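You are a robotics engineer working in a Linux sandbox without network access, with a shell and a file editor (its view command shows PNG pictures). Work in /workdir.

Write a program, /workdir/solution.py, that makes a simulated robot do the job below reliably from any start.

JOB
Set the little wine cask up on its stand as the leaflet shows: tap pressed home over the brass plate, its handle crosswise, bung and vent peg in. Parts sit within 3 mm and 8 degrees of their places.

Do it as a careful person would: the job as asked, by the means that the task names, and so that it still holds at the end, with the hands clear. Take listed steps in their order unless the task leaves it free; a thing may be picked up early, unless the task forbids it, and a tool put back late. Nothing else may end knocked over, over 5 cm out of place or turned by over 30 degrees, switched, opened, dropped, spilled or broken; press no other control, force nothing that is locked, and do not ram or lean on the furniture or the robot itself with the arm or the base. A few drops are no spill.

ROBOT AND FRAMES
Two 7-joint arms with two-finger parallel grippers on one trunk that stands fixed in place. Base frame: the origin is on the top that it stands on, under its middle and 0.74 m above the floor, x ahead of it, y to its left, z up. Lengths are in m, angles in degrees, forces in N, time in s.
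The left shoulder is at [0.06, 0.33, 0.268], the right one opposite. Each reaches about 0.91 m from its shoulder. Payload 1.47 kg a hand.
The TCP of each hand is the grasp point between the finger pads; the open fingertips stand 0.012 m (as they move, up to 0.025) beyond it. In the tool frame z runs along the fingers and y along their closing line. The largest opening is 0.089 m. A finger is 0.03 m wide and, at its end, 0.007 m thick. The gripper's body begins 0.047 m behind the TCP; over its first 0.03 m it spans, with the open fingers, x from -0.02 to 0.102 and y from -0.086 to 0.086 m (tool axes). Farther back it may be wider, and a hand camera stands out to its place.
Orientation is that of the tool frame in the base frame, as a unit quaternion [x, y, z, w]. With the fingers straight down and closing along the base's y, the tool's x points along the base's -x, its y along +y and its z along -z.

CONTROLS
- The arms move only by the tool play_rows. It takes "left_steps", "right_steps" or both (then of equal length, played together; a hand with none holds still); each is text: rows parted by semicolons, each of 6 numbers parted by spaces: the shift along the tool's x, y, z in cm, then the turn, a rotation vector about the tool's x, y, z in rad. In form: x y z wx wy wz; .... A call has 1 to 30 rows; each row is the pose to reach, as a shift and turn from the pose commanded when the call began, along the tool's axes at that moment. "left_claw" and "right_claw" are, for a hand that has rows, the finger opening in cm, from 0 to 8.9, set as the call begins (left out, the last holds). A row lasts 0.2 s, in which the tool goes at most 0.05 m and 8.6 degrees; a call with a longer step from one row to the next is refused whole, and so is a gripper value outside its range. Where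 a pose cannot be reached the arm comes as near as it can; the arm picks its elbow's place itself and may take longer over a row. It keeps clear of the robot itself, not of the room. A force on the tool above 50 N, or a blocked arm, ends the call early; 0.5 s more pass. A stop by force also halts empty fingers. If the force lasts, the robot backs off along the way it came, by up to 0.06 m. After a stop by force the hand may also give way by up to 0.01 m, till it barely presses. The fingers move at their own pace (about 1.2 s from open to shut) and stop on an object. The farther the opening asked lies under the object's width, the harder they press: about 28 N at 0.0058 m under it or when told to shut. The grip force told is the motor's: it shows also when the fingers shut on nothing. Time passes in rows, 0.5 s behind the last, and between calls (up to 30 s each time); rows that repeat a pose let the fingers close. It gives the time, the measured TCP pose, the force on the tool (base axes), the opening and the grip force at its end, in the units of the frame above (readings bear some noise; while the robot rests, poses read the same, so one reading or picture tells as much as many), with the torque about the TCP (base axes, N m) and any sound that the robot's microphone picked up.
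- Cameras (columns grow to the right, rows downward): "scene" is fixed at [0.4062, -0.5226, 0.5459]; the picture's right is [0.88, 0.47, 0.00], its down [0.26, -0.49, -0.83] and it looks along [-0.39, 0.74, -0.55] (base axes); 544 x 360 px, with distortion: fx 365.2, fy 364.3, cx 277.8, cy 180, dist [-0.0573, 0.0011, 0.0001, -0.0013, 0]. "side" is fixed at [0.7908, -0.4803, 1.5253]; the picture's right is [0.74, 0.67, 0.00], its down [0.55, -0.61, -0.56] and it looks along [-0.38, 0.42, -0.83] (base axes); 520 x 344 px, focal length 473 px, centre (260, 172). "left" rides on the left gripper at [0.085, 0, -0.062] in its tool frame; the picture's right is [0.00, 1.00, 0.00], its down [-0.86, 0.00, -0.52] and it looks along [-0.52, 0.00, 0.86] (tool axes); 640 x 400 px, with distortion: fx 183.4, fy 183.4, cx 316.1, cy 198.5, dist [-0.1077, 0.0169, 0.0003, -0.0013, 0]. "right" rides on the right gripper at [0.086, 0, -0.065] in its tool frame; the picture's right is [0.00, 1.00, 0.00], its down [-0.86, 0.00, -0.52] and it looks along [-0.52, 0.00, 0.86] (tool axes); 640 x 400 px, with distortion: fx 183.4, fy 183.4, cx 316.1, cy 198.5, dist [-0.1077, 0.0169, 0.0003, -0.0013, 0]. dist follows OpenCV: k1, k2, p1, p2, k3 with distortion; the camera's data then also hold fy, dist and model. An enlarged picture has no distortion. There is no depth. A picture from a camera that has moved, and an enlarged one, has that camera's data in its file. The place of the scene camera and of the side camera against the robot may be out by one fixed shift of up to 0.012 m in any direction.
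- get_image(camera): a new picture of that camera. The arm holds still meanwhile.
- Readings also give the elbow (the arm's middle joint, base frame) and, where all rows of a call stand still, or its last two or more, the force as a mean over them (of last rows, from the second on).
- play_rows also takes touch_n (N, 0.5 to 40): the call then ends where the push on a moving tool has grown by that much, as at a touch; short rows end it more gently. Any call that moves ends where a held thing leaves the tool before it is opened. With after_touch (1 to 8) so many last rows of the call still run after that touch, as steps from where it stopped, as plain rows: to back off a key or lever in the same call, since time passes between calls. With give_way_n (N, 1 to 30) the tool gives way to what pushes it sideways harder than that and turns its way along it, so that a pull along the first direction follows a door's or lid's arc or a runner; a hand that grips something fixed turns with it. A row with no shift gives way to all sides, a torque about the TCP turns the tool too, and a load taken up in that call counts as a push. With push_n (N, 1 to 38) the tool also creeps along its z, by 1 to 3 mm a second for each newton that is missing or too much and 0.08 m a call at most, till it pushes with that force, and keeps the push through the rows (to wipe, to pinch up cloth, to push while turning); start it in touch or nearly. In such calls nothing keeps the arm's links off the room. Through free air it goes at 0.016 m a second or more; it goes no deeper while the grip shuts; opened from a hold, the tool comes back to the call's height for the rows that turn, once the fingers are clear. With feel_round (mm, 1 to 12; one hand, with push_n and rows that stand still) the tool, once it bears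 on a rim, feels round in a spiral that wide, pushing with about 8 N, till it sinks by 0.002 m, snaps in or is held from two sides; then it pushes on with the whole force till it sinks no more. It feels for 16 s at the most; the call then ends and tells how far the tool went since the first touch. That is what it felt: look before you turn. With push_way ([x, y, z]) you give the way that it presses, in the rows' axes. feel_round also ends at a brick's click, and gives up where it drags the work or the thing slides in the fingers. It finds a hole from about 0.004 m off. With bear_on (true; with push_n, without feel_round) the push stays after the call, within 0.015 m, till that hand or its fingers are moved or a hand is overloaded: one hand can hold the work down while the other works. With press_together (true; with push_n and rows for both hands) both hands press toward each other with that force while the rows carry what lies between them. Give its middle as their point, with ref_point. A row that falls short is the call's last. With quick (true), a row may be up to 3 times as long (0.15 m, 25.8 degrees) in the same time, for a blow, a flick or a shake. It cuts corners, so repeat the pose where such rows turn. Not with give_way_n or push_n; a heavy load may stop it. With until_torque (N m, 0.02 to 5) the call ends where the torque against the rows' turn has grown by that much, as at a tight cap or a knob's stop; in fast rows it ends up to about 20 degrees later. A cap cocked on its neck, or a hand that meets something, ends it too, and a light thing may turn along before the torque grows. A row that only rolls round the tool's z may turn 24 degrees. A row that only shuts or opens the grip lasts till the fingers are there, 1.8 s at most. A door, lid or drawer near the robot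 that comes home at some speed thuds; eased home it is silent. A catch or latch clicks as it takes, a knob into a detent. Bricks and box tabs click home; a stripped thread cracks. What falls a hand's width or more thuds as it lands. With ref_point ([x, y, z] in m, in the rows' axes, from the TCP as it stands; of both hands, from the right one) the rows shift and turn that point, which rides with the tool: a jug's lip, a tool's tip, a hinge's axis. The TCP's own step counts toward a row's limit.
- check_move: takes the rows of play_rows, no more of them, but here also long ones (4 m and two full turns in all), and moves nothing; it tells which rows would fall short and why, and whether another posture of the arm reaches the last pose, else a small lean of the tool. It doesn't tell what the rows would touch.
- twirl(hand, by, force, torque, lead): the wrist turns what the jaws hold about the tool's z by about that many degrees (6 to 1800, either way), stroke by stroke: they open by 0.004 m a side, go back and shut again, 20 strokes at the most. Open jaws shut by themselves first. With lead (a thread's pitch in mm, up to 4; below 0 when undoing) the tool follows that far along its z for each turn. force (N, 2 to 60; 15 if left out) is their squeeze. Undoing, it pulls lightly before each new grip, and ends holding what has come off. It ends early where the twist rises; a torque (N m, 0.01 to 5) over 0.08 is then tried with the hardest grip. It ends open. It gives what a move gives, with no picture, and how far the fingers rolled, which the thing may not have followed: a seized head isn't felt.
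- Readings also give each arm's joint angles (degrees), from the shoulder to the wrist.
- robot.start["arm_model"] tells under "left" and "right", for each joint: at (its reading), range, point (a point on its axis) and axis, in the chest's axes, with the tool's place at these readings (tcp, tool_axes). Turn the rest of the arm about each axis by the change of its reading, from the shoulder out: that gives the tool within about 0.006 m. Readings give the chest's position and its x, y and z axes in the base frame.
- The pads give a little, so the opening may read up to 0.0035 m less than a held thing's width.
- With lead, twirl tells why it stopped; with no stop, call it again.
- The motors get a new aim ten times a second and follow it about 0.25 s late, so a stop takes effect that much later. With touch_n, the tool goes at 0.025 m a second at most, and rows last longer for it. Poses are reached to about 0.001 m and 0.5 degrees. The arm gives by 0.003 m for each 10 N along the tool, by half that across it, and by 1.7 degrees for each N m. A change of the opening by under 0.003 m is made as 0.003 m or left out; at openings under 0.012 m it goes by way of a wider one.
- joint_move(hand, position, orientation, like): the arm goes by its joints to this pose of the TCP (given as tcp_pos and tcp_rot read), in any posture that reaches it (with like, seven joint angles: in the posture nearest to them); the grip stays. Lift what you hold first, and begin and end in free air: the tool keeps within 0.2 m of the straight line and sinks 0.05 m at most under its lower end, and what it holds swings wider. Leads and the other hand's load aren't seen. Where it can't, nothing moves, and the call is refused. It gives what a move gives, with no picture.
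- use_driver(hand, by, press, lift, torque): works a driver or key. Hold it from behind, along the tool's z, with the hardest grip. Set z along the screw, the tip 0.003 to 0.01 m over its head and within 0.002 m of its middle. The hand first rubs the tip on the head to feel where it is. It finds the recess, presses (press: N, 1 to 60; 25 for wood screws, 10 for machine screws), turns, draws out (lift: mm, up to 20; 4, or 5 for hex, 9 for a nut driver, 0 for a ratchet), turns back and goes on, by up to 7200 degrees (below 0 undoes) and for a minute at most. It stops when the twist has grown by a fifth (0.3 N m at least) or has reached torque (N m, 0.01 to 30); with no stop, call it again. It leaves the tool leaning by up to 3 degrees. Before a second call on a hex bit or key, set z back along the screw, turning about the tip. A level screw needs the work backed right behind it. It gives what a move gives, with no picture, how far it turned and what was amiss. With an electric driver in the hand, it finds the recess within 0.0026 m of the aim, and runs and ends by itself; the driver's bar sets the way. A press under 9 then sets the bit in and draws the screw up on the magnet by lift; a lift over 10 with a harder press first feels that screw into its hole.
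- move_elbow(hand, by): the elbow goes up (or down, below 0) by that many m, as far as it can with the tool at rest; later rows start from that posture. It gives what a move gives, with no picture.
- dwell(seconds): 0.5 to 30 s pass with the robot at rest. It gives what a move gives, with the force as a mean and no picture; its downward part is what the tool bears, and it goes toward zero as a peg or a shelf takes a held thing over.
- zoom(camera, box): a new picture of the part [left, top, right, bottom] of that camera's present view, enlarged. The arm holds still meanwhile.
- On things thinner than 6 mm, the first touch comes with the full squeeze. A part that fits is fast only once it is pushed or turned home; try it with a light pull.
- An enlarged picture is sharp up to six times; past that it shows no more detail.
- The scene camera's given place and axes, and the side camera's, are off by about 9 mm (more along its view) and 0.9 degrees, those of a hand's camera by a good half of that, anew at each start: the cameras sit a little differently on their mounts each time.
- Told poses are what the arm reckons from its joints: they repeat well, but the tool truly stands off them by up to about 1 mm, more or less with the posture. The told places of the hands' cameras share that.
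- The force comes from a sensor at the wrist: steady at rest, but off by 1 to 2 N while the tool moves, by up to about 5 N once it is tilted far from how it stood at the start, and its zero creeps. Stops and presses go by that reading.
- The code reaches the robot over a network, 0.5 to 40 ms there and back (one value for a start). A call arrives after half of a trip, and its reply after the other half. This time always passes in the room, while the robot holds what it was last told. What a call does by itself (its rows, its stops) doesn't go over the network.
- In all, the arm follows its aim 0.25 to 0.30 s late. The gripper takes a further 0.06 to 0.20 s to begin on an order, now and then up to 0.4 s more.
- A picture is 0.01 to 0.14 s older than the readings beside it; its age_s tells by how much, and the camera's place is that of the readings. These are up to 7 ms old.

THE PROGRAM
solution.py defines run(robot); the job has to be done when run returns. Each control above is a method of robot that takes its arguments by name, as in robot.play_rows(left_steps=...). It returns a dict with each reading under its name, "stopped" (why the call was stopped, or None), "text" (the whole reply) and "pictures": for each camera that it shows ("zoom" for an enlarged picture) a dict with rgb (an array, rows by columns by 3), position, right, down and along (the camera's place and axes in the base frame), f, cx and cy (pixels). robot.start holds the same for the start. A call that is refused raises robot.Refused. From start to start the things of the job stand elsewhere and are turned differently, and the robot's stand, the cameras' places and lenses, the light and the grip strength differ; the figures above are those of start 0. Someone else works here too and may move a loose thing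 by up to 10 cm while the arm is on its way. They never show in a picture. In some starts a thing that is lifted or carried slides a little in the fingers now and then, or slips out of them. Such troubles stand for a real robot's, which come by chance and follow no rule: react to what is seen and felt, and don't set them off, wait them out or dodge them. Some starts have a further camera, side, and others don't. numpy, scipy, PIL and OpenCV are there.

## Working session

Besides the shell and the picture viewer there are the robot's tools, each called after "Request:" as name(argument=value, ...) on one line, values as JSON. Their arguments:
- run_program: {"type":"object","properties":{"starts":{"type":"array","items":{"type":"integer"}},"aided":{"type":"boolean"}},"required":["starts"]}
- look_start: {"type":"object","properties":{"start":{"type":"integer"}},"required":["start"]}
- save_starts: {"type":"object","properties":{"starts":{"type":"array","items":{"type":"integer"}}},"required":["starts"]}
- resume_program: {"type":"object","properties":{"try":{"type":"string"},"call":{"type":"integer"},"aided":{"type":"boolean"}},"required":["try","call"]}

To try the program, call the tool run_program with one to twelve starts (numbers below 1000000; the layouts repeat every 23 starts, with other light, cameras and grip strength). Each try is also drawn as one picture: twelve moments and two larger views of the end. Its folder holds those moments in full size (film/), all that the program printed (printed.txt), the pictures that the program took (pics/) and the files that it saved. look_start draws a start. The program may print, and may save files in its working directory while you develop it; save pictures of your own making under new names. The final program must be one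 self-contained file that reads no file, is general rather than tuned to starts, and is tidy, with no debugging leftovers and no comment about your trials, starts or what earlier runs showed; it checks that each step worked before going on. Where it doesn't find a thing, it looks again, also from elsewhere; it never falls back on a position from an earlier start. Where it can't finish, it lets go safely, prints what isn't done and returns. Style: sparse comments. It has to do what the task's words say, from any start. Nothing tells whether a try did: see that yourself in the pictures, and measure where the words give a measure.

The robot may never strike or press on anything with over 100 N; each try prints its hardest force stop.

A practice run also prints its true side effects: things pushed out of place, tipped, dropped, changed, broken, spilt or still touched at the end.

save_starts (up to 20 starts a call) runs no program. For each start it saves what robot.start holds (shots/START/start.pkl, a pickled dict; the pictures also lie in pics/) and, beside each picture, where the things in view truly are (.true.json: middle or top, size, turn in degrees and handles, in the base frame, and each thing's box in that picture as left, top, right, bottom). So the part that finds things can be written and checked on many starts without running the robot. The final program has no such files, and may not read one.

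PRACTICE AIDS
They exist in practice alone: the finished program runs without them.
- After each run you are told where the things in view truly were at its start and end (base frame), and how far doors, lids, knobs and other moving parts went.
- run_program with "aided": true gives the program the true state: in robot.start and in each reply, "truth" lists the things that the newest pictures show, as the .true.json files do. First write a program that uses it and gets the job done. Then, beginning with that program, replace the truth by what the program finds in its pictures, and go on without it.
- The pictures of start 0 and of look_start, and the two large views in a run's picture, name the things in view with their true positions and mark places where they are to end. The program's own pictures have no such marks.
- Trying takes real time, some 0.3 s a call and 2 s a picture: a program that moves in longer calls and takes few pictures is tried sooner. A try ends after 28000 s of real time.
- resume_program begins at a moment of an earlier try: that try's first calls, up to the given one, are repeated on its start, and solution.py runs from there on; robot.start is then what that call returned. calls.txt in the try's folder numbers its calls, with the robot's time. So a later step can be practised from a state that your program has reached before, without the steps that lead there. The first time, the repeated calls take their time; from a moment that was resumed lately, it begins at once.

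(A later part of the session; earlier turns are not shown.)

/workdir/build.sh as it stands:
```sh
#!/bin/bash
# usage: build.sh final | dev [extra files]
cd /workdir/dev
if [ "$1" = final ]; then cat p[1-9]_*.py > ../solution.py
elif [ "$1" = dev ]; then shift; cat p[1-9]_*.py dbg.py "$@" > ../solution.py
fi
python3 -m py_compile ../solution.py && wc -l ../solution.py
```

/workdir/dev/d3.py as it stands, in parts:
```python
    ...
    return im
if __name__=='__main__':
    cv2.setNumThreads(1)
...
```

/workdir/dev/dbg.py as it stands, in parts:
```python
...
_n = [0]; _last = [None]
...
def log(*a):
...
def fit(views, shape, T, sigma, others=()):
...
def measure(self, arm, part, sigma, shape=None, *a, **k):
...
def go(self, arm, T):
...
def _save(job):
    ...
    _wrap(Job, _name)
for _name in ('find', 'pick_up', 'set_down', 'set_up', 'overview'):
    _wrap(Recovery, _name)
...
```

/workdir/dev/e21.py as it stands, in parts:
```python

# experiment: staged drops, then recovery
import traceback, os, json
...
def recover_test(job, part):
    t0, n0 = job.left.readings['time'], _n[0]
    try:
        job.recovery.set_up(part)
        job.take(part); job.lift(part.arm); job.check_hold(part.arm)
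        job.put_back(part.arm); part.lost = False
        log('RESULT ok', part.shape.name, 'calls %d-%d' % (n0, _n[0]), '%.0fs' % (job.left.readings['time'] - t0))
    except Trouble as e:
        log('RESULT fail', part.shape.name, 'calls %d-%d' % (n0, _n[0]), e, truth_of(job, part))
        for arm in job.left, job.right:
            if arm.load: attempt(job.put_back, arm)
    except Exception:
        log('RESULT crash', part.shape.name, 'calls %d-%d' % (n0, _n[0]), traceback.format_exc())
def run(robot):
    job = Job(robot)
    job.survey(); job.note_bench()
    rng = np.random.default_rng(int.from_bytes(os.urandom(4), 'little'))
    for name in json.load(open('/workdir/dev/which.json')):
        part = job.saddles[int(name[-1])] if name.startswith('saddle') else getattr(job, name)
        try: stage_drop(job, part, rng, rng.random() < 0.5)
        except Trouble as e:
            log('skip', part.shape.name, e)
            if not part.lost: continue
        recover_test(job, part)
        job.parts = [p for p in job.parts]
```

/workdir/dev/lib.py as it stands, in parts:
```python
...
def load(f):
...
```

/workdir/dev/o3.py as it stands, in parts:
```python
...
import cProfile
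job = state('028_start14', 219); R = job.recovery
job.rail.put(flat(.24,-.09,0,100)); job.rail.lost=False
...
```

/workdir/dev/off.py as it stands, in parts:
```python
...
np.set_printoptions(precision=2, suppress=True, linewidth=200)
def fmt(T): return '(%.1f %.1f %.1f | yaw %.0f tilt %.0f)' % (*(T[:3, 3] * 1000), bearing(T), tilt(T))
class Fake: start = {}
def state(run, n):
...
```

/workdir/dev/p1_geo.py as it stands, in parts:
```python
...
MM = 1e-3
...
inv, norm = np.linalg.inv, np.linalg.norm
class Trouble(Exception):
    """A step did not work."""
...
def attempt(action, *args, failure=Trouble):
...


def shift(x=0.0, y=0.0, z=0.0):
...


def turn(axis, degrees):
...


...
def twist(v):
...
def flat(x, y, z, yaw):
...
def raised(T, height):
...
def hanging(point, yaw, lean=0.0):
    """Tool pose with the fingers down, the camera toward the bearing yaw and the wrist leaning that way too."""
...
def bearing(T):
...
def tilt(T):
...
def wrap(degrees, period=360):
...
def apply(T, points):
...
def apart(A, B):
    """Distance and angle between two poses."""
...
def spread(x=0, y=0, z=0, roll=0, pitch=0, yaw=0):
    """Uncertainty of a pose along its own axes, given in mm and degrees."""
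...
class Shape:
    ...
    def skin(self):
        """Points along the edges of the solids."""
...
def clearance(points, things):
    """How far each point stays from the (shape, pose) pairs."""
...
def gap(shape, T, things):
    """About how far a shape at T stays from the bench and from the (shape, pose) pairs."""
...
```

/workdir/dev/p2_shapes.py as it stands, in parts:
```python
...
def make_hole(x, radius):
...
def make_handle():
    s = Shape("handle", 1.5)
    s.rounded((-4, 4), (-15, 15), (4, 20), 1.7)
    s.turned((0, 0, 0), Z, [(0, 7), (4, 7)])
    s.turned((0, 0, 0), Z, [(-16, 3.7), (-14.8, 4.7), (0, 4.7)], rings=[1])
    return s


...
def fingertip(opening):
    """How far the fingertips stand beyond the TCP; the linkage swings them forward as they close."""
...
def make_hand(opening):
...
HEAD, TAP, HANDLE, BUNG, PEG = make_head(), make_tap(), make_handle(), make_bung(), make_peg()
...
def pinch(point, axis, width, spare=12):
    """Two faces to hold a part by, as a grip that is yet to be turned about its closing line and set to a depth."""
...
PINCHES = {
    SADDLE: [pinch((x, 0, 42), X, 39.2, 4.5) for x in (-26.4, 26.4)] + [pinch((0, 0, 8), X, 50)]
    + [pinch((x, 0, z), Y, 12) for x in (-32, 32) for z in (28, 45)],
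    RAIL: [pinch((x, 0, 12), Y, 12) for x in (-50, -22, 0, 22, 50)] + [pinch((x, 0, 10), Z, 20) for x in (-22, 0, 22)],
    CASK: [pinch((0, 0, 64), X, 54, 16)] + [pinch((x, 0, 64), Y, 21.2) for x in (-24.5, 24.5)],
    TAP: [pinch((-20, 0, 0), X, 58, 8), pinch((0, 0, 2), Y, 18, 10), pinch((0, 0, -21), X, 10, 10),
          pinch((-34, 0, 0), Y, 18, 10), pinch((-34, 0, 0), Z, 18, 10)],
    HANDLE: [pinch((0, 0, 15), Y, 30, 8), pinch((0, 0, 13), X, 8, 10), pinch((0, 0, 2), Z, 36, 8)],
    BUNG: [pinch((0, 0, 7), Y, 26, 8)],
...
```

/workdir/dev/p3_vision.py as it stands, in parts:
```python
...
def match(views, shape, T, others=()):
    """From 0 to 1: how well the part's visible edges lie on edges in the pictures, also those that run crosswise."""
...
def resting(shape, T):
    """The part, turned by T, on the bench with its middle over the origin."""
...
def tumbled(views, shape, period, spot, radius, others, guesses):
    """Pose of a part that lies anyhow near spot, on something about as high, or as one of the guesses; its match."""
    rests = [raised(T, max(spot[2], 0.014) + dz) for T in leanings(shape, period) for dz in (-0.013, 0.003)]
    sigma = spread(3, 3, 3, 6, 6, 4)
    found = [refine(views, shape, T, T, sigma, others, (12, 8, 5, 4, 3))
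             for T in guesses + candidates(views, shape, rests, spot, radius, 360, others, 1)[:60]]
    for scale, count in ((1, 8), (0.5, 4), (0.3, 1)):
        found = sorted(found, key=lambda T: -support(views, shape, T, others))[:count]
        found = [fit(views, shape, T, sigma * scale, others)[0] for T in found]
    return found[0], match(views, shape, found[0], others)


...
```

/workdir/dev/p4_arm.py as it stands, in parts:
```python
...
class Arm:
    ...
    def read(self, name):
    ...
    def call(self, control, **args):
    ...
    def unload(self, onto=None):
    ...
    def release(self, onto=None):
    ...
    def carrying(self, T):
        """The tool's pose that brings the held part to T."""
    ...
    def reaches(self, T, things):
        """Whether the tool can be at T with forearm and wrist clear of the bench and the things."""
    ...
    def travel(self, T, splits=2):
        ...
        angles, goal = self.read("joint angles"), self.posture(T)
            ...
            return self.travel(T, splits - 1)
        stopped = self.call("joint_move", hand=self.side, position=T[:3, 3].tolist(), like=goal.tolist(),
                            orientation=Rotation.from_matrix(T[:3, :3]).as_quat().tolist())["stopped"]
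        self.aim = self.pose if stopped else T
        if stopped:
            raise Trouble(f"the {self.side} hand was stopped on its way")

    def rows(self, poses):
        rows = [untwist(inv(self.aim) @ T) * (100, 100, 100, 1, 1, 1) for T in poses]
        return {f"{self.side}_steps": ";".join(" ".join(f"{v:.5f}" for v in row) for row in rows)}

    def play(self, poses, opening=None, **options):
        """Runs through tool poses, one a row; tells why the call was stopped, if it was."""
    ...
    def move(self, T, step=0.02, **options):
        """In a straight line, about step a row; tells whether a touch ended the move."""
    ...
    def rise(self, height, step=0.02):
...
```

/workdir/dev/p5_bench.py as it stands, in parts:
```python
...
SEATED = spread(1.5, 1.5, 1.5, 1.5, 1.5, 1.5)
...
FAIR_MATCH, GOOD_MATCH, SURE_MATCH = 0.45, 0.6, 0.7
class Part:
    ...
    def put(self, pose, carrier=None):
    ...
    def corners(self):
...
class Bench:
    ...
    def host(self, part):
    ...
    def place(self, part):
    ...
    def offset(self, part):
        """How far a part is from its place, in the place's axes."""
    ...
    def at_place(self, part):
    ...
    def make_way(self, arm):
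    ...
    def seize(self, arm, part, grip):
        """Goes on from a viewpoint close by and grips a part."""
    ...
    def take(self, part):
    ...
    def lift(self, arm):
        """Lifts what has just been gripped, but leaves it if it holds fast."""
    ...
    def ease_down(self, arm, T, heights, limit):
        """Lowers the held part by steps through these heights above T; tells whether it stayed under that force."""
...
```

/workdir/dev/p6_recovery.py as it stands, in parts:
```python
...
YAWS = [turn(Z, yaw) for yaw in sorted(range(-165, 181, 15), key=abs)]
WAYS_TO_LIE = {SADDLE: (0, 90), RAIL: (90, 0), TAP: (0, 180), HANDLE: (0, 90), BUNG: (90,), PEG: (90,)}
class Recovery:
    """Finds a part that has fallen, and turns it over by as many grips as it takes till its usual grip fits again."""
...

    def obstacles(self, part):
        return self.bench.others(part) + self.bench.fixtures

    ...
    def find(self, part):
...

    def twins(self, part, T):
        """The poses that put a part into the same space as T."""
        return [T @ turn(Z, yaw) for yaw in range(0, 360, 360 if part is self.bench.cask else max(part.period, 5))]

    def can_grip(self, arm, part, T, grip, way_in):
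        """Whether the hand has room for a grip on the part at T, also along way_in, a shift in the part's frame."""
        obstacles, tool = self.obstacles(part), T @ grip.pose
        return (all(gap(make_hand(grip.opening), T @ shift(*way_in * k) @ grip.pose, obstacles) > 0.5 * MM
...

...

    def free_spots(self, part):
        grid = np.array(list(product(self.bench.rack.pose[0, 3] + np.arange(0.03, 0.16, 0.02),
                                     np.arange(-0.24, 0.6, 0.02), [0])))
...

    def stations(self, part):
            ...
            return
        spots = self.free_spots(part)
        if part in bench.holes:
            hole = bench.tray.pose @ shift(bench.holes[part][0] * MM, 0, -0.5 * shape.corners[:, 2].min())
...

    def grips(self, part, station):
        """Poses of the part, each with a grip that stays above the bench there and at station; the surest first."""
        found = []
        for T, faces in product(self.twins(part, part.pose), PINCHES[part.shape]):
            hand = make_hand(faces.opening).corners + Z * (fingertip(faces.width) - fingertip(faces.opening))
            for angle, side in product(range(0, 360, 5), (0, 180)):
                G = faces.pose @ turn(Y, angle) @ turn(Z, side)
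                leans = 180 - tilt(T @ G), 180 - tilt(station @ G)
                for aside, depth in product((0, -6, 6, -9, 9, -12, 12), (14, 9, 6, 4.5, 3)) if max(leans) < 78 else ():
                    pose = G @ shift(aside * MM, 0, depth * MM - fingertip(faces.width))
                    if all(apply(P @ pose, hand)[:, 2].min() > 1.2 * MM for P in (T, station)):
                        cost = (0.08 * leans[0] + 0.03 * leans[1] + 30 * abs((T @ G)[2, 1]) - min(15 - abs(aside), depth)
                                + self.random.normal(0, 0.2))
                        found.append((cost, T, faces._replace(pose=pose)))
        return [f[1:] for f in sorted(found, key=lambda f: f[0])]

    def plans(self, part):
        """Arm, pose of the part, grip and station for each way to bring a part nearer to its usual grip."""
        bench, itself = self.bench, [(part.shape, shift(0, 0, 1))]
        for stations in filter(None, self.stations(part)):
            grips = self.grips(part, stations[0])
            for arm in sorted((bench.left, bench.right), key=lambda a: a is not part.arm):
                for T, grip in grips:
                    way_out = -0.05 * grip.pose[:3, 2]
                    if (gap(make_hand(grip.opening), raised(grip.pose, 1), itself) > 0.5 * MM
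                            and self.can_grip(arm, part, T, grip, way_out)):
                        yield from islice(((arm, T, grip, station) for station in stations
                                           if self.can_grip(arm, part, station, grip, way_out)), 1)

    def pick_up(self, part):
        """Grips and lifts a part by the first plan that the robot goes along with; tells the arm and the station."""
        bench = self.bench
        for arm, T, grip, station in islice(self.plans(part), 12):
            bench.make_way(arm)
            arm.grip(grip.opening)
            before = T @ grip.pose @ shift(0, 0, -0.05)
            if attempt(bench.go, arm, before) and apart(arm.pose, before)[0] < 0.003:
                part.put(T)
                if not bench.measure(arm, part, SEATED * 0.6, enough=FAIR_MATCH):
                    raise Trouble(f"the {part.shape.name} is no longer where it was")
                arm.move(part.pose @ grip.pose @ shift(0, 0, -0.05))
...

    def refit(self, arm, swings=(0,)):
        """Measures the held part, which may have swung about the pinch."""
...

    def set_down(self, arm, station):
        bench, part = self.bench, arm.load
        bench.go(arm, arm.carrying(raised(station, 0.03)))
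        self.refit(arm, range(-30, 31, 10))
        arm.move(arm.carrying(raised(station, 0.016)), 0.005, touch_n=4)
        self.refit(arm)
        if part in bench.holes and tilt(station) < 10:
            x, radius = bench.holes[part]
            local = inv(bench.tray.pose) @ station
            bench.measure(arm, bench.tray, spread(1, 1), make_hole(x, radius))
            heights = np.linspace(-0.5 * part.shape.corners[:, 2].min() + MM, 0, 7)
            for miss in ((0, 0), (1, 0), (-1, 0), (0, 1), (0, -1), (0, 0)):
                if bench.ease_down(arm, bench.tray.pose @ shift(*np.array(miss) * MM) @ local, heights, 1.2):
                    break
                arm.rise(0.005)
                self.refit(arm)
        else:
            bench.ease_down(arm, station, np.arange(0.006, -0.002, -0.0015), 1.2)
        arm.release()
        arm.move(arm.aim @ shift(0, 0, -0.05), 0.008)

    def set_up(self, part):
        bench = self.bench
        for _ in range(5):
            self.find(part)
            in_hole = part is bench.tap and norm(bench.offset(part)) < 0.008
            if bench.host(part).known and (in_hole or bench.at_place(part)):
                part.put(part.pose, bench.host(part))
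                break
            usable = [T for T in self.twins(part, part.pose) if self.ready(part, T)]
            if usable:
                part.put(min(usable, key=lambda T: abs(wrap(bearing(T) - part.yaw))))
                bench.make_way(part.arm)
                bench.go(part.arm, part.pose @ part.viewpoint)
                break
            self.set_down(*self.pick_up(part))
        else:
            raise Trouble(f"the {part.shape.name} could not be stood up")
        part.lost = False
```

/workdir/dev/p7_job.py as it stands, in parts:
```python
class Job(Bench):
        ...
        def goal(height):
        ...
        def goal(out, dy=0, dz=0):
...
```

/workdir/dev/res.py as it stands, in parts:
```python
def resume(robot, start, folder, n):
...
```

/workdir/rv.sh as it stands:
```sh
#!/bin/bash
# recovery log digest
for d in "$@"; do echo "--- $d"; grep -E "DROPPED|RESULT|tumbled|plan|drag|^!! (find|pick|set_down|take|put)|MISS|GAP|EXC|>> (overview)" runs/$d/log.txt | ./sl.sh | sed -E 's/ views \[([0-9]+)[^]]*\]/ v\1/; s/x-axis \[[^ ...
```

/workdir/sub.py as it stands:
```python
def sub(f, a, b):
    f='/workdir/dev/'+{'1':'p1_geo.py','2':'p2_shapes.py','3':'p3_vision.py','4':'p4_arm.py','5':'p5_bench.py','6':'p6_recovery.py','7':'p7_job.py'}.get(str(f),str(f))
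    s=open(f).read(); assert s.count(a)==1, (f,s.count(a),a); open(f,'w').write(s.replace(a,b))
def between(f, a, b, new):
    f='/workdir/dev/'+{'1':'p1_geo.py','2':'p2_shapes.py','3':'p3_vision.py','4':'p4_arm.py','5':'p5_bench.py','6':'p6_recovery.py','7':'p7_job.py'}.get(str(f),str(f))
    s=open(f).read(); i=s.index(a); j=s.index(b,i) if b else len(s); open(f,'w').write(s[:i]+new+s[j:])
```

View /workdir/m.png

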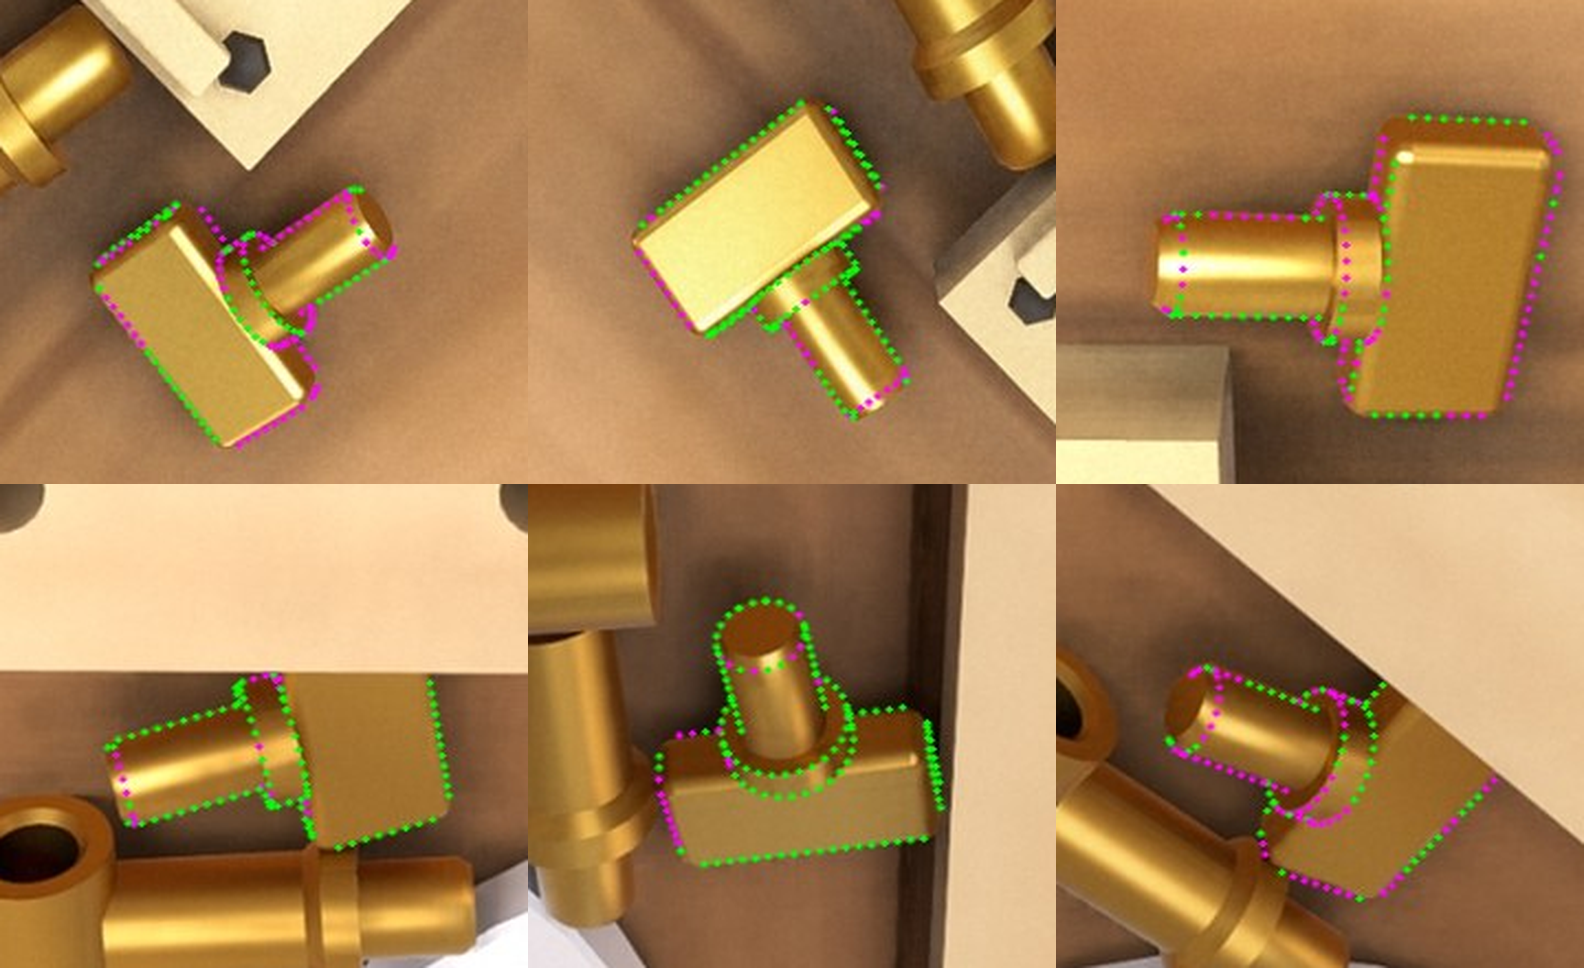

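```bash
cd /workdir; python3 - <<'EOF'
from sub import *
sub(2, "[(-16, 3.7), (-14.8, 4.7), (0, 4.7)], rings=[1])", "[(-16, 3.7), (-14.8, 4.7), (0, 4.7)], rings=[0])")
between(2, "    HANDLE: [pinch(", None, '''    HANDLE: [pinch((x, 0, z), Y, 30, 8) for x in (-2.5, 2.5) for z in (9, 16)]
    + [pinch((0, 0, 14), X, 8, 10), pinch((0, 0, -8), Y, 9.4, 8)],
    BUNG: [pinch((0, 0, z), Y, 26, 8) for z in (4, 8)] + [pinch((0, 0, -7), Y, 16, 8)],
    PEG: [pinch((0, 0, z), Y, 12.7, 8) for z in (6, 11)]}
''')
sub(3, "    return found[0], match(views, shape, found[0], others)\n", "    return found[0], np.mean([fit([view], shape, found[0], sigma * 0.1, others)[1] for view in views])\n")
between(6, "    def can_grip(", "    def free_spots(", '''    def has_room(self, arm, part, tool, opening):
        """Whether the hand can come straight down to a pose beside a part."""
        obstacles = self.obstacles(part)
        return (all(gap(make_hand(opening), raised(tool, height), obstacles) > 0.5 * MM for height in (0, 0.015, 0.05))
                and arm.reaches(tool, obstacles))

    def ready(self, part, T):
        return tilt(T) < 45 and self.has_room(part.arm, part, T @ part.grip.pose, part.grip.opening)

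''')
between(6, "    def grips(", "    def refit(", '''    def grips(self, part, station):
        """Poses of the part, each with a grip that stays above the bench there and at station; the surest first."""
        found = []
        for T, faces in product(self.twins(part, part.pose), PINCHES[part.shape]):
            hand = make_hand(faces.opening).corners + Z * (fingertip(faces.width) - fingertip(faces.opening))
            lever = norm(apply(inv(faces.pose), part.shape.middle)[::2])
            for angle, side in product(range(0, 360, 5), (0, 180)):
                G = faces.pose @ turn(Y, angle) @ turn(Z, side)
                leans = 180 - tilt(T @ G), 180 - tilt(station @ G)
                for aside, depth in product((0, -6, 6, -9, 9, -12, 12), (14, 9, 6, 4.5, 3)) if max(leans) < 78 else ():
                    pose = G @ shift(aside * MM, 0, depth * MM - fingertip(faces.width))
                    if all(apply(P @ pose, hand)[:, 2].min() > 1.2 * MM for P in (T, station)):
                        cost = (0.08 * leans[0] + 0.03 * leans[1] + 30 * abs((T @ G)[2, 1]) + 60 * lever
                                - min(15 - abs(aside), depth) + self.random.normal(0, 0.3))
                        found.append((cost, T, faces._replace(pose=pose)))
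        return [f[1:] for f in sorted(found, key=lambda f: f[0])]

    def suits(self, part, T, grip):
        """Whether the hand can come straight down on the part at T and meets it with the pads alone."""
        T = raised(T, 1)
        return all(gap(make_hand(opening), raised(T @ grip.pose, height), [(part.shape, T)]) > 0.3 * MM
                   for opening, height in ((grip.width + 0.002, 0), (grip.opening, 0.01), (grip.opening, 0.03)))

    def plans(self, part):
        """Arm, pose of the part, grip and station for each way to bring a part nearer to its usual grip."""
        for stations in filter(None, self.stations(part)):
            grips = self.grips(part, stations[0])
            for arm in self.arms(part):
                left = list(stations)
                for T, grip in grips[:300]:
                    if (left and self.suits(part, T, grip) and self.suits(part, stations[0], grip)
                            and self.has_room(arm, part, T @ grip.pose, grip.opening)):
                        for k, station in enumerate(left):
                            if self.has_room(arm, part, station @ grip.pose, grip.opening):
                                yield arm, T, grip, left.pop(k)
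                                break

    def arrive(self, arm, T):
        return attempt(self.bench.go, arm, T) and apart(arm.pose, T)[0] < 0.003

    def rehearse(self, arm, part, grip, station):
        """Tries the way to a station with the empty hand, and measures the tray's hole from there."""
        bench, tray = self.bench, self.bench.tray
        if not self.arrive(arm, raised(station @ grip.pose, 0.03)):
            return None
        before = tray.pose
        if self.in_tray(part, station) and bench.measure(arm, tray, spread(1, 1), make_hole(*bench.holes[part])):
            return tray.pose @ inv(before) @ station
        return station

    def pick_up(self, part):
        """Grips and lifts a part by the first plan that the robot goes along with; tells the arm and the station."""
        bench = self.bench
        for arm, T, grip, station in islice(self.plans(part), 12):
            bench.make_way(arm)
            arm.grip(grip.opening)
            station = self.rehearse(arm, part, grip, station)
            if station is not None and self.arrive(arm, raised(T @ grip.pose, 0.04)):
                part.put(T)
                if not bench.measure(arm, part, SEATED * 0.6, enough=FAIR_MATCH):
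                    raise Trouble(f"the {part.shape.name} is no longer where it was")
                bench.seize(arm, part, grip)
                bench.lift(arm)
                return arm, station
        return None

    def drag(self, part):
        """Draws a part that no grip fits into the open, under the shut fingertips."""
        bench, obstacles = self.bench, self.obstacles(part)
        points = apply(part.pose, part.shape.skin)
        ways = [0.045 * turn(Z, yaw)[:3, 0] for yaw in range(0, 360, 30)]
        by = max((way for way in ways if points[:, 0].max() + way[0] < self.reach_ahead + 0.02),
                 key=lambda way: sum(clearance(points + k * way, obstacles).min() for k in (0.2, 0.5, 1)))
        top = points[np.argmax(points[:, 2] + 2 * points @ by)]
        for lean, arm, yaw in product((-3, 3, -25, -45, -60), self.arms(part), range(0, 360, 30)):
            T = hanging(top, yaw, lean) @ shift(-0.011 * np.sign(lean), 0, -fingertip(0))
            if all(self.has_room(arm, part, shift(*k * by) @ T, 0) for k in (0, 1)):
                bench.make_way(arm)
                arm.grip(0)
                if self.arrive(arm, raised(T, 0.015)):
                    arm.move(raised(T, -0.003), 0.001, touch_n=2)
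                    arm.play([shift(*k * by) @ arm.aim for k in np.linspace(0, 1, 15)], push_n=3,
                             push_way=(inv(arm.aim)[:3, :3] @ -Z).tolist())
                    return arm.rise(0.03)
        raise Trouble(f"the {part.shape.name} lies out of reach")

''')
between(6, "    def set_down(", None, '''    def set_down(self, arm, station):
        bench, part = self.bench, arm.load
        bench.go(arm, arm.carrying(raised(station, 0.03)))
        self.refit(arm, range(-30, 31, 10))
        arm.move(arm.carrying(raised(station, 0.016)), 0.005, touch_n=4)
        self.refit(arm)
        if self.in_tray(part, station):
            heights = np.linspace(-0.5 * part.shape.corners[:, 2].min() + MM, 0, 7)
            for miss in ((0, 0), (1, 0), (-1, 0), (0, 1), (0, -1), (0, 0)):
                if bench.ease_down(arm, shift(*np.array(miss) * MM) @ station, heights, 1.2):
                    break
                arm.rise(0.005)
                self.refit(arm)
        else:
            bench.ease_down(arm, station, np.arange(0.006, -0.002, -0.0015), 1.2)
        arm.release()
        arm.rise(0.05, 0.008)

    def set_up(self, part):
        bench = self.bench
        for _ in range(6):
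            self.find(part)
            in_hole = part is bench.tap and norm(bench.offset(part)) < 0.008
            if bench.host(part).known and (in_hole or bench.at_place(part)):
                part.put(part.pose, bench.host(part))
                break
            usable = [T for T in self.twins(part, part.pose) if self.ready(part, T)]
            if usable:
                part.put(min(usable, key=lambda T: abs(wrap(bearing(T) - part.yaw))))
                bench.make_way(part.arm)
                if self.arrive(part.arm, part.pose @ part.viewpoint):
                    break
            held = self.pick_up(part)
            if held:
                self.set_down(*held)
            else:
                self.drag(part)
        else:
            raise Trouble(f"the {part.shape.name} could not be stood up")
        part.lost = False
''')
sub(6, '''    def obstacles(self, part):
''', '''    def arms(self, part):
        return sorted((self.bench.left, self.bench.right), key=lambda arm: arm is not part.arm)

    def in_tray(self, part, station):
        return part in self.bench.holes and tilt(station) < 10

    @property
    def reach_ahead(self):
        """How far ahead things may be set down, well short of the bench's edge."""
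        return self.bench.rack.pose[0, 3] + 0.15

    def obstacles(self, part):
''')
sub(6, "self.bench.rack.pose[0, 3] + np.arange(0.03, 0.16, 0.02),", "self.reach_ahead - np.arange(0, 0.13, 0.02),")
sub(4, '''        stopped = self.call("joint_move", hand=self.side, position=T[:3, 3].tolist(), like=goal.tolist(),
                            orientation=Rotation.from_matrix(T[:3, :3]).as_quat().tolist())["stopped"]
''', '''        try:
            stopped = self.call("joint_move", hand=self.side, position=T[:3, 3].tolist(), like=goal.tolist(),
                                orientation=Rotation.from_matrix(T[:3, :3]).as_quat().tolist())["stopped"]
        except Blocked:
            distance, angle = apart(self.pose, T)
            if distance > 0.06 or angle > 30 or self.move(T) or apart(self.pose, T)[0] > 0.003:
                raise
            return
''')
s=open('dev/dbg.py').read().replace("('find', 'pick_up',", "('find', 'drag', 'pick_up',"); open('dev/dbg.py','w').write(s)
EOF
sed -n '/def seize/,/def take/p' dev/p5_bench.py | head -8; cd dev; cat > o4.py <<'EOF'
from off import *
def show(job, part, T, name):
    part.put(T); part.lost = True; t = time.time(); n = 0
    for p in islice(job.recovery.plans(part), 2): n += 1; print(name, p[0].side, 'pick', fmt(p[1] @ p[2].pose), 'w', p[2].width, 'station', fmt(p[3]), 'tool', fmt(p[3] @ p[2].pose), '%.0fs' % (time.time() - t))
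    if not n: print(name, 'NO PLAN %.0fs' % (time.time() - t))
def lie(part, x, y, yaw, pitch, spin=0): return flat(x, y, 0, yaw) @ resting(part.shape, turn(X, pitch) @ turn(Z, spin))
if __name__ == '__main__':
    for run, n in (('028_start14', 61), ('028_start3', 60)):
        n = int(sorted(glob.glob(f'/workdir/runs/{run}/state*.pkl'), key=lambda f: int(f.split('state')[1][:-4]))[1].split('state')[1][:-4])
        for name, T in (('handle', (.26, .33, 30, 103, 0)), ('handle', (.29, .5, 120, 180, 0)), ('bung', (.28, .507, 0, 180)), ('bung', (.28, .4, 70, 90)), ('peg', (.28, .437, 176, 88)), ('peg', (.12, .55, 60, 88))):
            job = state(run, n); part = getattr(job, name)
            for p in job.holes:
                if p is part: break
                p.local = None
            show(job, part, lie(part, *T), name)
EOF
python3 o4.py
```

```text
    def seize(self, arm, part, grip):
        """Goes on from a viewpoint close by and grips a part."""
        goal = part.pose @ grip.pose
        arm.move(shift(*(arm.aim - goal)[:3, 3] / 2) @ goal)
        arm.move(goal, 0.005, touch_n=5)
        if apart(arm.pose, goal)[0] < 0.005:
            arm.grip(0)
        if not -0.004 < arm.opening - grip.width < 0.002:
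handle left pick (272.8 307.8 36.2 | yaw 120 tilt 117) w 0.008 station (175.1 421.0 26.5 | yaw 90 tilt 0) tool (198.3 421.0 49.5 | yaw -0 tilt 140) 6s
handle left pick (272.7 308.0 34.8 | yaw 120 tilt 122) w 0.008 station (175.1 421.0 26.5 | yaw 60 tilt 0) tool (156.3 432.0 49.6 | yaw 150 tilt 135) 7s
handle left pick (278.8 519.4 39.0 | yaw 120 tilt 145) w 0.0094 station (274.5 378.3 7.0 | yaw -165 tilt 90) tool (265.0 361.8 29.4 | yaw 60 tilt 125) 10s
handle left pick (300.1 482.6 42.7 | yaw -60 tilt 155) w 0.0094 station (276.0 498.1 7.0 | yaw -120 tilt 90) tool (281.9 476.1 27.1 | yaw 105 tilt 115) 10s
bung NO PLAN 6s
bung left pick (299.8 392.8 30.1 | yaw -20 tilt 160) w 0.026000000000000002 station (175.3 476.0 25.0 | yaw -105 tilt 0) tool (179.8 492.5 45.5 | yaw -105 tilt 110) 48s
bung left pick (299.8 392.8 30.1 | yaw -20 tilt 160) w 0.026000000000000002 station (175.3 476.0 25.0 | yaw 90 tilt 0) tool (175.4 493.1 45.5 | yaw -90 tilt 110) 49s
peg left pick (281.7 461.4 25.2 | yaw -94 tilt 112) w 0.0127 station (175.4 526.0 25.9 | yaw 90 tilt 0) tool (175.6 544.3 52.0 | yaw 90 tilt 160) 18s
peg left pick (281.5 457.8 25.6 | yaw -94 tilt 112) w 0.0127 station (175.4 526.0 25.9 | yaw 105 tilt 0) tool (180.3 507.9 48.4 | yaw -75 tilt 160) 18s
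peg left pick (121.8 549.0 27.3 | yaw 150 tilt 177) w 0.0127 station (234.5 560.0 6.5 | yaw 135 tilt 90) tool (238.3 560.0 27.6 | yaw -180 tilt 175) 29s
peg left pick (117.5 551.5 27.1 | yaw -30 tilt 177) w 0.0127 station (234.5 480.0 6.5 | yaw 135 tilt 90) tool (233.3 480.0 27.6 | yaw -0 tilt 175) 29s
handle left pick (272.8 307.8 36.2 | yaw 120 tilt 117) w 0.008 station (224.6 421.4 26.5 | yaw 90 tilt 0) tool (247.9 421.3 49.4 | yaw -0 tilt 140) 5s
handle left pick (272.7 308.0 34.8 | yaw 120 tilt 122) w 0.008 station (224.6 421.4 26.5 | yaw 60 tilt 0) tool (205.9 432.4 49.6 | yaw 150 tilt 135) 6s
handle left pick (278.8 519.4 39.0 | yaw 120 tilt 145) w 0.0094 station (323.4 558.3 7.0 | yaw -165 tilt 90) tool (313.9 541.8 29.4 | yaw 60 tilt 125) 10s
handle left pick (300.1 482.6 42.7 | yaw -60 tilt 155) w 0.0094 station (324.4 558.0 7.0 | yaw -135 tilt 90) tool (324.4 535.3 27.1 | yaw 90 tilt 115) 10s
bung NO PLAN 7s
bung left pick (301.1 392.3 30.3 | yaw -20 tilt 165) w 0.026000000000000002 station (224.9 476.4 25.0 | yaw -75 tilt 0) tool (220.6 493.1 47.0 | yaw -75 tilt 105) 35s
bung left pick (301.1 392.3 30.3 | yaw -20 tilt 165) w 0.026000000000000002 station (224.9 476.4 25.0 | yaw 90 tilt 0) tool (225.1 493.7 47.0 | yaw -90 tilt 105) 35s
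peg left pick (280.1 439.1 27.3 | yaw -94 tilt 177) w 0.0127 station (283.4 440.0 6.5 | yaw 135 tilt 90) tool (287.2 440.0 27.6 | yaw -180 tilt 175) 31s
peg left pick (280.9 450.2 27.0 | yaw -94 tilt 178) w 0.0127 station (283.4 380.0 6.5 | yaw 135 tilt 90) tool (298.4 380.0 26.9 | yaw -180 tilt 180) 31s
peg left pick (121.8 549.0 27.3 | yaw 150 tilt 177) w 0.0127 station (283.4 480.0 6.5 | yaw 135 tilt 90) tool (287.2 480.0 27.6 | yaw -180 tilt 175) 28s
peg left pick (131.5 543.4 27.0 | yaw 150 tilt 178) w 0.0127 station (283.4 560.0 6.5 | yaw 135 tilt 90) tool (298.4 560.0 26.9 | yaw -180 tilt 180) 28s
```

```bash
cd /workdir; python3 - <<'EOF'
from sub import *
between(6, "    def twins(", "    def has_room(", '''    def twins(self, part, T):
        """Poses that put a part into the same space as T."""
        if part.period == 1:
            T = T @ turn(Z, np.degrees(np.arctan2(T[2, 1], T[2, 0])))
        return [T @ turn(Z, yaw) for yaw in range(0, 360, 360 if part is self.bench.cask else max(part.period, 30))]

''')
between(6, "    def grips(", "    def plans(", '''    def grips(self, part, station):
        """Poses of the part, each with a grip that stays above the bench there and at station; the surest first."""
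        found = []
        for T, faces in product(self.twins(part, part.pose), PINCHES[part.shape]):
            tip = fingertip(faces.width)
            hand = make_hand(faces.opening).corners + Z * (tip - fingertip(faces.opening))
            proud = part.shape.skin[abs(apply(inv(faces.pose), part.shape.skin)[:, 1]) > faces.width / 2 + 0.5 * MM]
            lever = norm(apply(inv(faces.pose), part.shape.middle)[::2])
            for angle, side in product(range(0, 360, 5), (0, 180)):
                G = faces.pose @ turn(Y, angle) @ turn(Z, side)
                leans = 180 - tilt(T @ G), 180 - tilt(station @ G)
                for aside, depth in product((0, -6, 6, -9, 9, -12, 12), (14, 9, 6, 4.5, 3)) if max(leans) < 78 else ():
                    pose = G @ shift(aside * MM, 0, depth * MM - tip)
                    x, _, z = apply(inv(pose), proud).T
                    if (all(apply(P @ pose, hand)[:, 2].min() > 1.2 * MM for P in (T, station))
                            and not any((abs(x) < 0.0165) & (z < tip + MM))):
                        cost = (0.08 * leans[0] + 0.03 * leans[1] + 30 * abs((T @ G)[2, 1]) + 60 * lever
                                - min(15 - abs(aside), depth) + self.random.normal(0, 0.3))
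                        found.append((cost, T, faces._replace(pose=pose)))
        return [f[1:] for f in sorted(found, key=lambda f: f[0])]

    def passes(self, part, T, grip):
        """Whether the open hand can come straight down round the part at T."""
        T = raised(T, 1)
        return all(gap(make_hand(grip.opening), raised(T @ grip.pose, height), [(part.shape, T)]) > 0.5 * MM
                   for height in (0, 0.01, 0.03))

''')
sub(6, '''                for T, grip in grips[:300]:
                    if (left and self.suits(part, T, grip) and self.suits(part, stations[0], grip)''', '''                for T, grip in grips[:300]:
                    if (left and self.passes(part, T, grip) and self.passes(part, stations[0], grip)''')
EOF
cd dev; sed -i 's/(.26, .33, 30, 103, 0)/(.26, .33, 30, 103, 90)/' o4.py; python3 o4.py | sed 's/0.026000000000000002/.026/'
```

```text
handle left pick (272.5 308.4 27.7 | yaw 120 tilt 122) w 0.03 station (175.1 421.0 26.5 | yaw 120 tilt 0) tool (187.7 399.2 48.3 | yaw -60 tilt 135) 14s
handle left pick (272.5 308.4 27.7 | yaw 120 tilt 122) w 0.03 station (175.1 421.0 26.5 | yaw 60 tilt 0) tool (187.8 442.9 48.3 | yaw 60 tilt 135) 14s
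handle left pick (299.7 483.1 41.4 | yaw -60 tilt 155) w 0.0094 station (276.0 498.1 7.0 | yaw -120 tilt 90) tool (281.6 477.4 26.5 | yaw 105 tilt 115) 3s
handle left pick (280.3 516.9 41.4 | yaw 120 tilt 155) w 0.0094 station (256.0 558.1 7.0 | yaw -120 tilt 90) tool (261.6 537.4 26.5 | yaw 105 tilt 115) 12s
bung NO PLAN 45s
bung left pick (299.8 392.8 30.1 | yaw -20 tilt 160) w .026 station (175.3 476.0 25.0 | yaw -105 tilt 0) tool (179.8 492.5 45.5 | yaw -105 tilt 110) 45s
bung left pick (299.8 392.8 30.1 | yaw -20 tilt 160) w .026 station (175.3 476.0 25.0 | yaw 90 tilt 0) tool (175.4 493.1 45.5 | yaw -90 tilt 110) 45s
peg left pick (281.7 461.4 25.2 | yaw -94 tilt 112) w 0.0127 station (175.4 526.0 25.9 | yaw 90 tilt 0) tool (175.6 544.3 52.0 | yaw 90 tilt 160) 16s
peg left pick (281.5 457.8 25.6 | yaw -94 tilt 112) w 0.0127 station (175.4 526.0 25.9 | yaw 105 tilt 0) tool (180.3 507.9 48.4 | yaw -75 tilt 160) 17s
peg left pick (128.0 545.4 26.9 | yaw 150 tilt 178) w 0.0127 station (234.5 560.0 6.5 | yaw 135 tilt 90) tool (245.5 560.0 26.9 | yaw -180 tilt 180) 25s
peg left pick (123.7 547.9 26.7 | yaw 150 tilt 178) w 0.0127 station (234.5 480.0 6.5 | yaw 135 tilt 90) tool (240.5 480.0 26.9 | yaw -180 tilt 180) 25s
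handle left pick (266.4 319.0 27.3 | yaw 120 tilt 178) w 0.03 station (282.4 340.0 7.0 | yaw 135 tilt 90) tool (292.3 340.0 29.1 | yaw -180 tilt 165) 7s
handle left pick (260.5 329.1 28.2 | yaw 120 tilt 172) w 0.03 station (302.4 400.0 7.0 | yaw 135 tilt 90) tool (300.8 400.0 27.3 | yaw -180 tilt 175) 7s
handle left pick (299.7 483.1 41.4 | yaw -60 tilt 155) w 0.0094 station (324.4 558.0 7.0 | yaw -135 tilt 90) tool (324.4 536.6 26.5 | yaw 90 tilt 115) 2s
handle left pick (280.3 516.9 41.4 | yaw 120 tilt 155) w 0.0094 station (304.9 498.1 7.0 | yaw -120 tilt 90) tool (310.4 477.4 26.5 | yaw 105 tilt 115) 10s
bung NO PLAN 30s
bung left pick (299.8 392.8 30.1 | yaw -20 tilt 160) w .026 station (224.9 476.4 25.0 | yaw -75 tilt 0) tool (220.6 492.9 45.6 | yaw -75 tilt 110) 37s
bung left pick (301.1 392.3 30.3 | yaw -20 tilt 165) w .026 station (224.9 476.4 25.0 | yaw 90 tilt 0) tool (225.1 493.7 47.0 | yaw -90 tilt 105) 37s
peg left pick (280.6 446.3 26.9 | yaw -94 tilt 178) w 0.0127 station (283.4 440.0 6.5 | yaw 135 tilt 90) tool (294.4 440.0 26.9 | yaw -180 tilt 180) 28s
peg left pick (280.3 441.3 26.7 | yaw -94 tilt 178) w 0.0127 station (283.4 380.0 6.5 | yaw 135 tilt 90) tool (289.4 380.0 26.9 | yaw -180 tilt 180) 28s
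peg left pick (128.0 545.4 26.9 | yaw 150 tilt 178) w 0.0127 station (283.4 560.0 6.5 | yaw 135 tilt 90) tool (294.4 560.0 26.9 | yaw -180 tilt 180) 25s
peg left pick (123.7 547.9 26.7 | yaw 150 tilt 178) w 0.0127 station (283.4 480.0 6.5 | yaw 135 tilt 90) tool (289.4 480.0 26.9 | yaw -180 tilt 180) 26s
```

```bash
cd /workdir/dev; cat > o5.py <<'EOF'
from o4 import *
from collections import Counter
def diag(job, part, T, groups):
    R = job.recovery; part.put(T); part.lost = True; obs = R.obstacles(part)
    for k, stations in enumerate(R.stations(part)):
        if k not in groups: continue
        t = time.time(); grips = R.grips(part, stations[0]); print(part.shape.name, 'group', k, len(stations), 'grips', len(grips), '%.0fs' % (time.time() - t))
        for T, g in grips[:300:25]:
            G = lambda P: 1000 * min(gap(make_hand(g.opening), raised(P @ g.pose, h), obs) for h in (0, .015, .05))
            print('   lean %.0f %.0f w %.0f' % (180 - tilt(T @ g.pose), 180 - tilt(stations[0] @ g.pose), g.width * 1000), 'yaw %.0f' % bearing(T @ g.pose), 'passes', int(R.passes(part, T, g)), int(R.passes(part, stations[0], g)), 'gap %.1f' % G(T), 'reach', int(job.left.reaches(T @ g.pose, obs)),
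                  ''.join('g' if G(s) < .5 else '+' if job.left.reaches(s @ g.pose, obs) else 'r' for s in stations[:24:2]))
job = state('028_start3', 60) if os.path.exists('/workdir/runs/028_start3/state60.pkl') else state('028_start3', int(sorted(int(f.split('state')[1][:-4]) for f in glob.glob('/workdir/runs/028_start3/state*'))[1]))
job.tap.local = job.handle.local = None
diag(job, job.bung, lie(job.bung, .3, .507, 0, 180), [1])
job.bung.local = None
diag(job, job.peg, lie(job.peg, .28, .437, 176, 88), [0])
EOF
python3 o5.py
```

```text
bung group 1 72 grips 36 1s
   lean 15 75 w 16 yaw 150 passes 1 1 gap 9.1 reach 1 gggggggggggg
   lean 75 15 w 16 yaw -150 passes 1 1 gap 9.6 reach 0 ++++g++gg+g+
vent peg group 0 24 grips 58 0s
   lean 13 75 w 13 yaw 86 passes 1 1 gap 1.8 reach 1 gggggggggggg
   lean 33 55 w 13 yaw 86 passes 1 1 gap 1.8 reach 1 gggggggggggg
   lean 68 20 w 13 yaw -94 passes 1 1 gap -9.5 reach 1 ++++++++++++
```

```bash
cd /workdir; python3 - <<'EOF'
from sub import *
between(6, "        spots = self.free_spots(part)\n", "    def grips(", '''        spots, halfway_in = self.free_spots(part), shift(0, 0, -0.5 * shape.corners[:, 2].min())
        if part in (bench.handle, bench.peg):
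            yield [halfway_in @ bench.place(part) @ yaw for yaw in YAWS]
        if part in bench.holes:
            hole = halfway_in @ bench.tray.pose @ shift(bench.holes[part][0] * MM)
            upright = [hole @ yaw @ part.rest for yaw in YAWS]
        else:
            upright = [spot @ yaw for spot in spots for yaw in YAWS[::2]]
        yield [T for T in upright if any(self.ready(part, twin) for twin in self.twins(part, T))]
        if part is bench.tap and tilt(part.pose) > 45:
            yield upright
        for height, way in product((0, 0.008), WAYS_TO_LIE[shape]):
            lying = raised(resting(shape, turn(Z, 90) @ turn(X, 90) @ turn(Z, way)), height)
            yield [spot @ yaw @ lying for yaw in YAWS[::2] for spot in spots]

''')
sub(6, "if max(leans) < 78 else ():", "if max(leans) < 100 else ():")
sub(6, '''    def in_tray(self, part, station):
        return part in self.bench.holes and tilt(station) < 10
''', '''    def in_hole(self, part, station):
        return part in self.bench.holes and tilt(station) < 10
''')
sub(6, "        if self.in_tray(part, station):\n            heights", "        if self.in_hole(part, station):\n            heights")
between(6, "    def rehearse(", "    def pick_up(", '''    def rehearse(self, arm, part, grip, station):
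        """Tries the way to a station with the empty hand; tells the station as measured from there."""
        bench = self.bench
        if not self.arrive(arm, raised(station @ grip.pose, 0.03)):
            return None
        if not self.in_hole(part, station):
            return station
        if apart(station, bench.place(part))[0] < 0.02:
            holder, sigma, shape = bench.host(part), spread(1, 1, 0.5, 0.3, 0.3, 0.3), None
        else:
            holder, sigma, shape = bench.tray, spread(1, 1), make_hole(*bench.holes[part])
        local = inv(holder.pose) @ station
        bench.measure(arm, holder, sigma, shape)
        return holder.pose @ local

''')
sub(6, '''            in_hole = part is bench.tap and norm(bench.offset(part)) < 0.008
            if bench.host(part).known and (in_hole or bench.at_place(part)):''', '''            started = part in (bench.tap, bench.bung, bench.peg) and apart(part.pose, bench.place(part))[0] < 0.008
            if started or bench.at_place(part):''')
EOF
cat > dev/e22.py <<'EOF'


# experiment: the whole job, with staged drops in fetch
import traceback, os, json
_cfg = json.load(open('/workdir/dev/which.json'))
_rng = np.random.default_rng(int.from_bytes(os.urandom(4), 'little'))
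_todo = list(_rng.permutation(_cfg['parts'])[:_cfg.get('count', 9)])
def _name(job, part): return 'saddle%d' % job.saddles.index(part) if part in job.saddles else part.shape.name.split()[-1]
_fetch = Job.fetch
def fetch(job, part, above):
    arm = part.arm
    if _name(job, part) not in _todo or arm.load is part:
        return _fetch(job, part, above)
    _todo.remove(_name(job, part))
    job.take(part); job.lift(arm); arm.rise(_rng.uniform(0.0, 0.05))
    transit = _rng.random() < _cfg.get('transit', 0.4)
    if transit:
        T = shift(*_rng.uniform(0.1, 0.5) * (job.place(part) - part.pose)[:2, 3]) @ arm.aim @ turn(Z, _rng.uniform(-20, 20))
        attempt(job.go, arm, T)
    arm.move(shift(*_rng.normal(0, 0.003, 2)) @ arm.aim @ twist(np.r_[0, 0, 0, np.radians(_rng.normal(0, 4, 3))]))
    hold = arm.hold; arm.unload(); part.lost = True
    arm.grip(min(0.088, hold.width + 0.012)); log('DROPPED', part.shape.name, 'transit' if transit else 'above', fmt(part.pose), '#%d' % _n[0])
    _save(job)
    raise Trouble('staged drop')
Job.fetch = fetch
_set_up = Recovery.set_up
def set_up(self, part):
    n0 = _n[0]
    try: _set_up(self, part)
    except Trouble as e:
        log('RESULT fail', part.shape.name, 'calls %d-%d' % (n0, _n[0]), e); raise
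    log('RESULT ok', part.shape.name, 'calls %d-%d' % (n0, _n[0]))
Recovery.set_up = set_up
if 'resume' in _cfg:
    _Job, _run = Job, run
    def run(robot):
        global Job
        start, folder, n, first = _cfg['resume']
        job = resume(robot, start, folder, n)
        steps = job.steps(); steps = steps[[name for name, _ in steps].index(first):]
        job.steps = lambda: steps
        Job = lambda robot: job
        _run(robot)
EOF
grep -n "" runs/027_start101/calls.txt | sed -n '236,240p' | cut -c1-150; grep -E "^   #23[5-8] " runs/027_start101/log.txt | cut -c1-100; cd dev;  python3 o4.py 2>&1 | grep -v "^handle\|^peg" | sed 's/0.026000000000000002/.026/'
```

```text
236:236 347.0 s zoom
237:237 348.9 s joint_move
238:238 350.5 s joint_move
239:239 352.1 s joint_move
240:240 353.3 s play_rows
   #237 t=348.9 r joint {} (329.9 -150.8 249.6 | yaw 0.11 tilt 179.84) F [0.5 0.  0.3] M [ 0.    0.0
   #238 t=350.5 l joint {} (284.2 408.1 236.3 | yaw 86.63 tilt 176.78) F [-0.7  0.5 -0.2] M [-0.08 -
Traceback (most recent call last):
  File "/workdir/dev/o4.py", line 15, in <module>
    show(job, part, lie(part, *T), name)
    ~~~~^^^^^^^^^^^^^^^^^^^^^^^^^^^^^^^^
  File "/workdir/dev/o4.py", line 4, in show
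    for p in islice(job.recovery.plans(part), 2): n += 1; print(name, p[0].side, 'pick', fmt(p[1] @ p[2].pose), 'w', p[2].width, 'station', fmt(p[3]), 'tool', fmt(p[3] @ p[2].pose), '%.0fs' % (time.time() - t))
             ~~~~~~^^^^^^^^^^^^^^^^^^^^^^^^^^^^^
  File "sol", line 1345, in plans
  File "sol", line 1303, in stations
  File "sol", line 1015, in place
ValueError: matmul: Input operand 0 does not have enough dimensions (has 0, gufunc core with signature (n?,k),(k,m?)->(n?,m?) requires 1)
```

```bash
cd /workdir; echo '{"parts":["handle","bung","peg"],"transit":0.3,"resume":[9,"/workdir/runs/027_start101",237,"handle in the tap"]}' > dev/which.json; ./build.sh dev res.py e22.py
```

```text
2008 ../solution.py
```

Request:
resume_program(try="027_start101", call=237)

```text
start 101: the program ran to its end; ended at 1364 s after 492 calls; force stops 0; side effects: none; picture: runs/030_start101/film.png
truly, at the start (base frame, m): cask stand base middle [0.267, 0.157, 0.01], turned 85.0 degrees; cask saddle middle [0.21, -0.12, 0.034], turned 90.0 degrees; cask saddle middle [0.14, -0.12, 0.034], turned 90.0 degrees; notched rail middle [0.293, -0.164, 0.01], turned 63.0 degrees; little wine cask middle [0.06, 0.15, 0.07], turned -180.0 degrees; tap handle middle [0.225, 0.42, 0.02], turned -180.0 degrees; wooden bung middle [0.225, 0.475, 0.018], turned 90.0 degrees; vent peg middle [0.225, 0.525, 0.019], turned 90.0 degrees; brass tap middle [0.225, 0.345, 0.022], turned -180.0 degrees
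truly, at the end (base frame, m): cask stand base middle [0.264, 0.158, 0.01], turned 84.0 degrees; cask saddle middle [0.265, 0.173, 0.039], turned 174.0 degrees; cask saddle middle [0.257, 0.093, 0.039], turned 174.0 degrees; notched rail middle [0.261, 0.133, 0.037], turned 85.0 degrees; little wine cask middle [0.261, 0.132, 0.116], turned 174.0 degrees; tap handle middle [0.271, 0.227, 0.097], turned 174.0 degrees; wooden bung middle [0.26, 0.132, 0.155], turned -65.0 degrees; vent peg middle [0.26, 0.132, 0.169], turned -54.0 degrees; brass tap middle [0.268, 0.207, 0.074], turned 174.0 degrees
handle in the tap: staged drop
bung in: staged drop
bung in: the bung is no longer where it was
vent peg in: staged drop
vent peg in: the left arm refused: it found no way there; nothing moved
vent peg in: the left arm refused: it found no way there; nothing moved
vent peg in: the left arm refused: it found no way there; nothing moved
vent peg in: the left arm refused: it found no way there; nothing moved
vent peg in: the left arm refused: it found no way there; nothing moved
vent peg in: the left arm refused: it found no way there; nothing moved
Not done: vent peg in; last look at the handle; last look at the cask
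```

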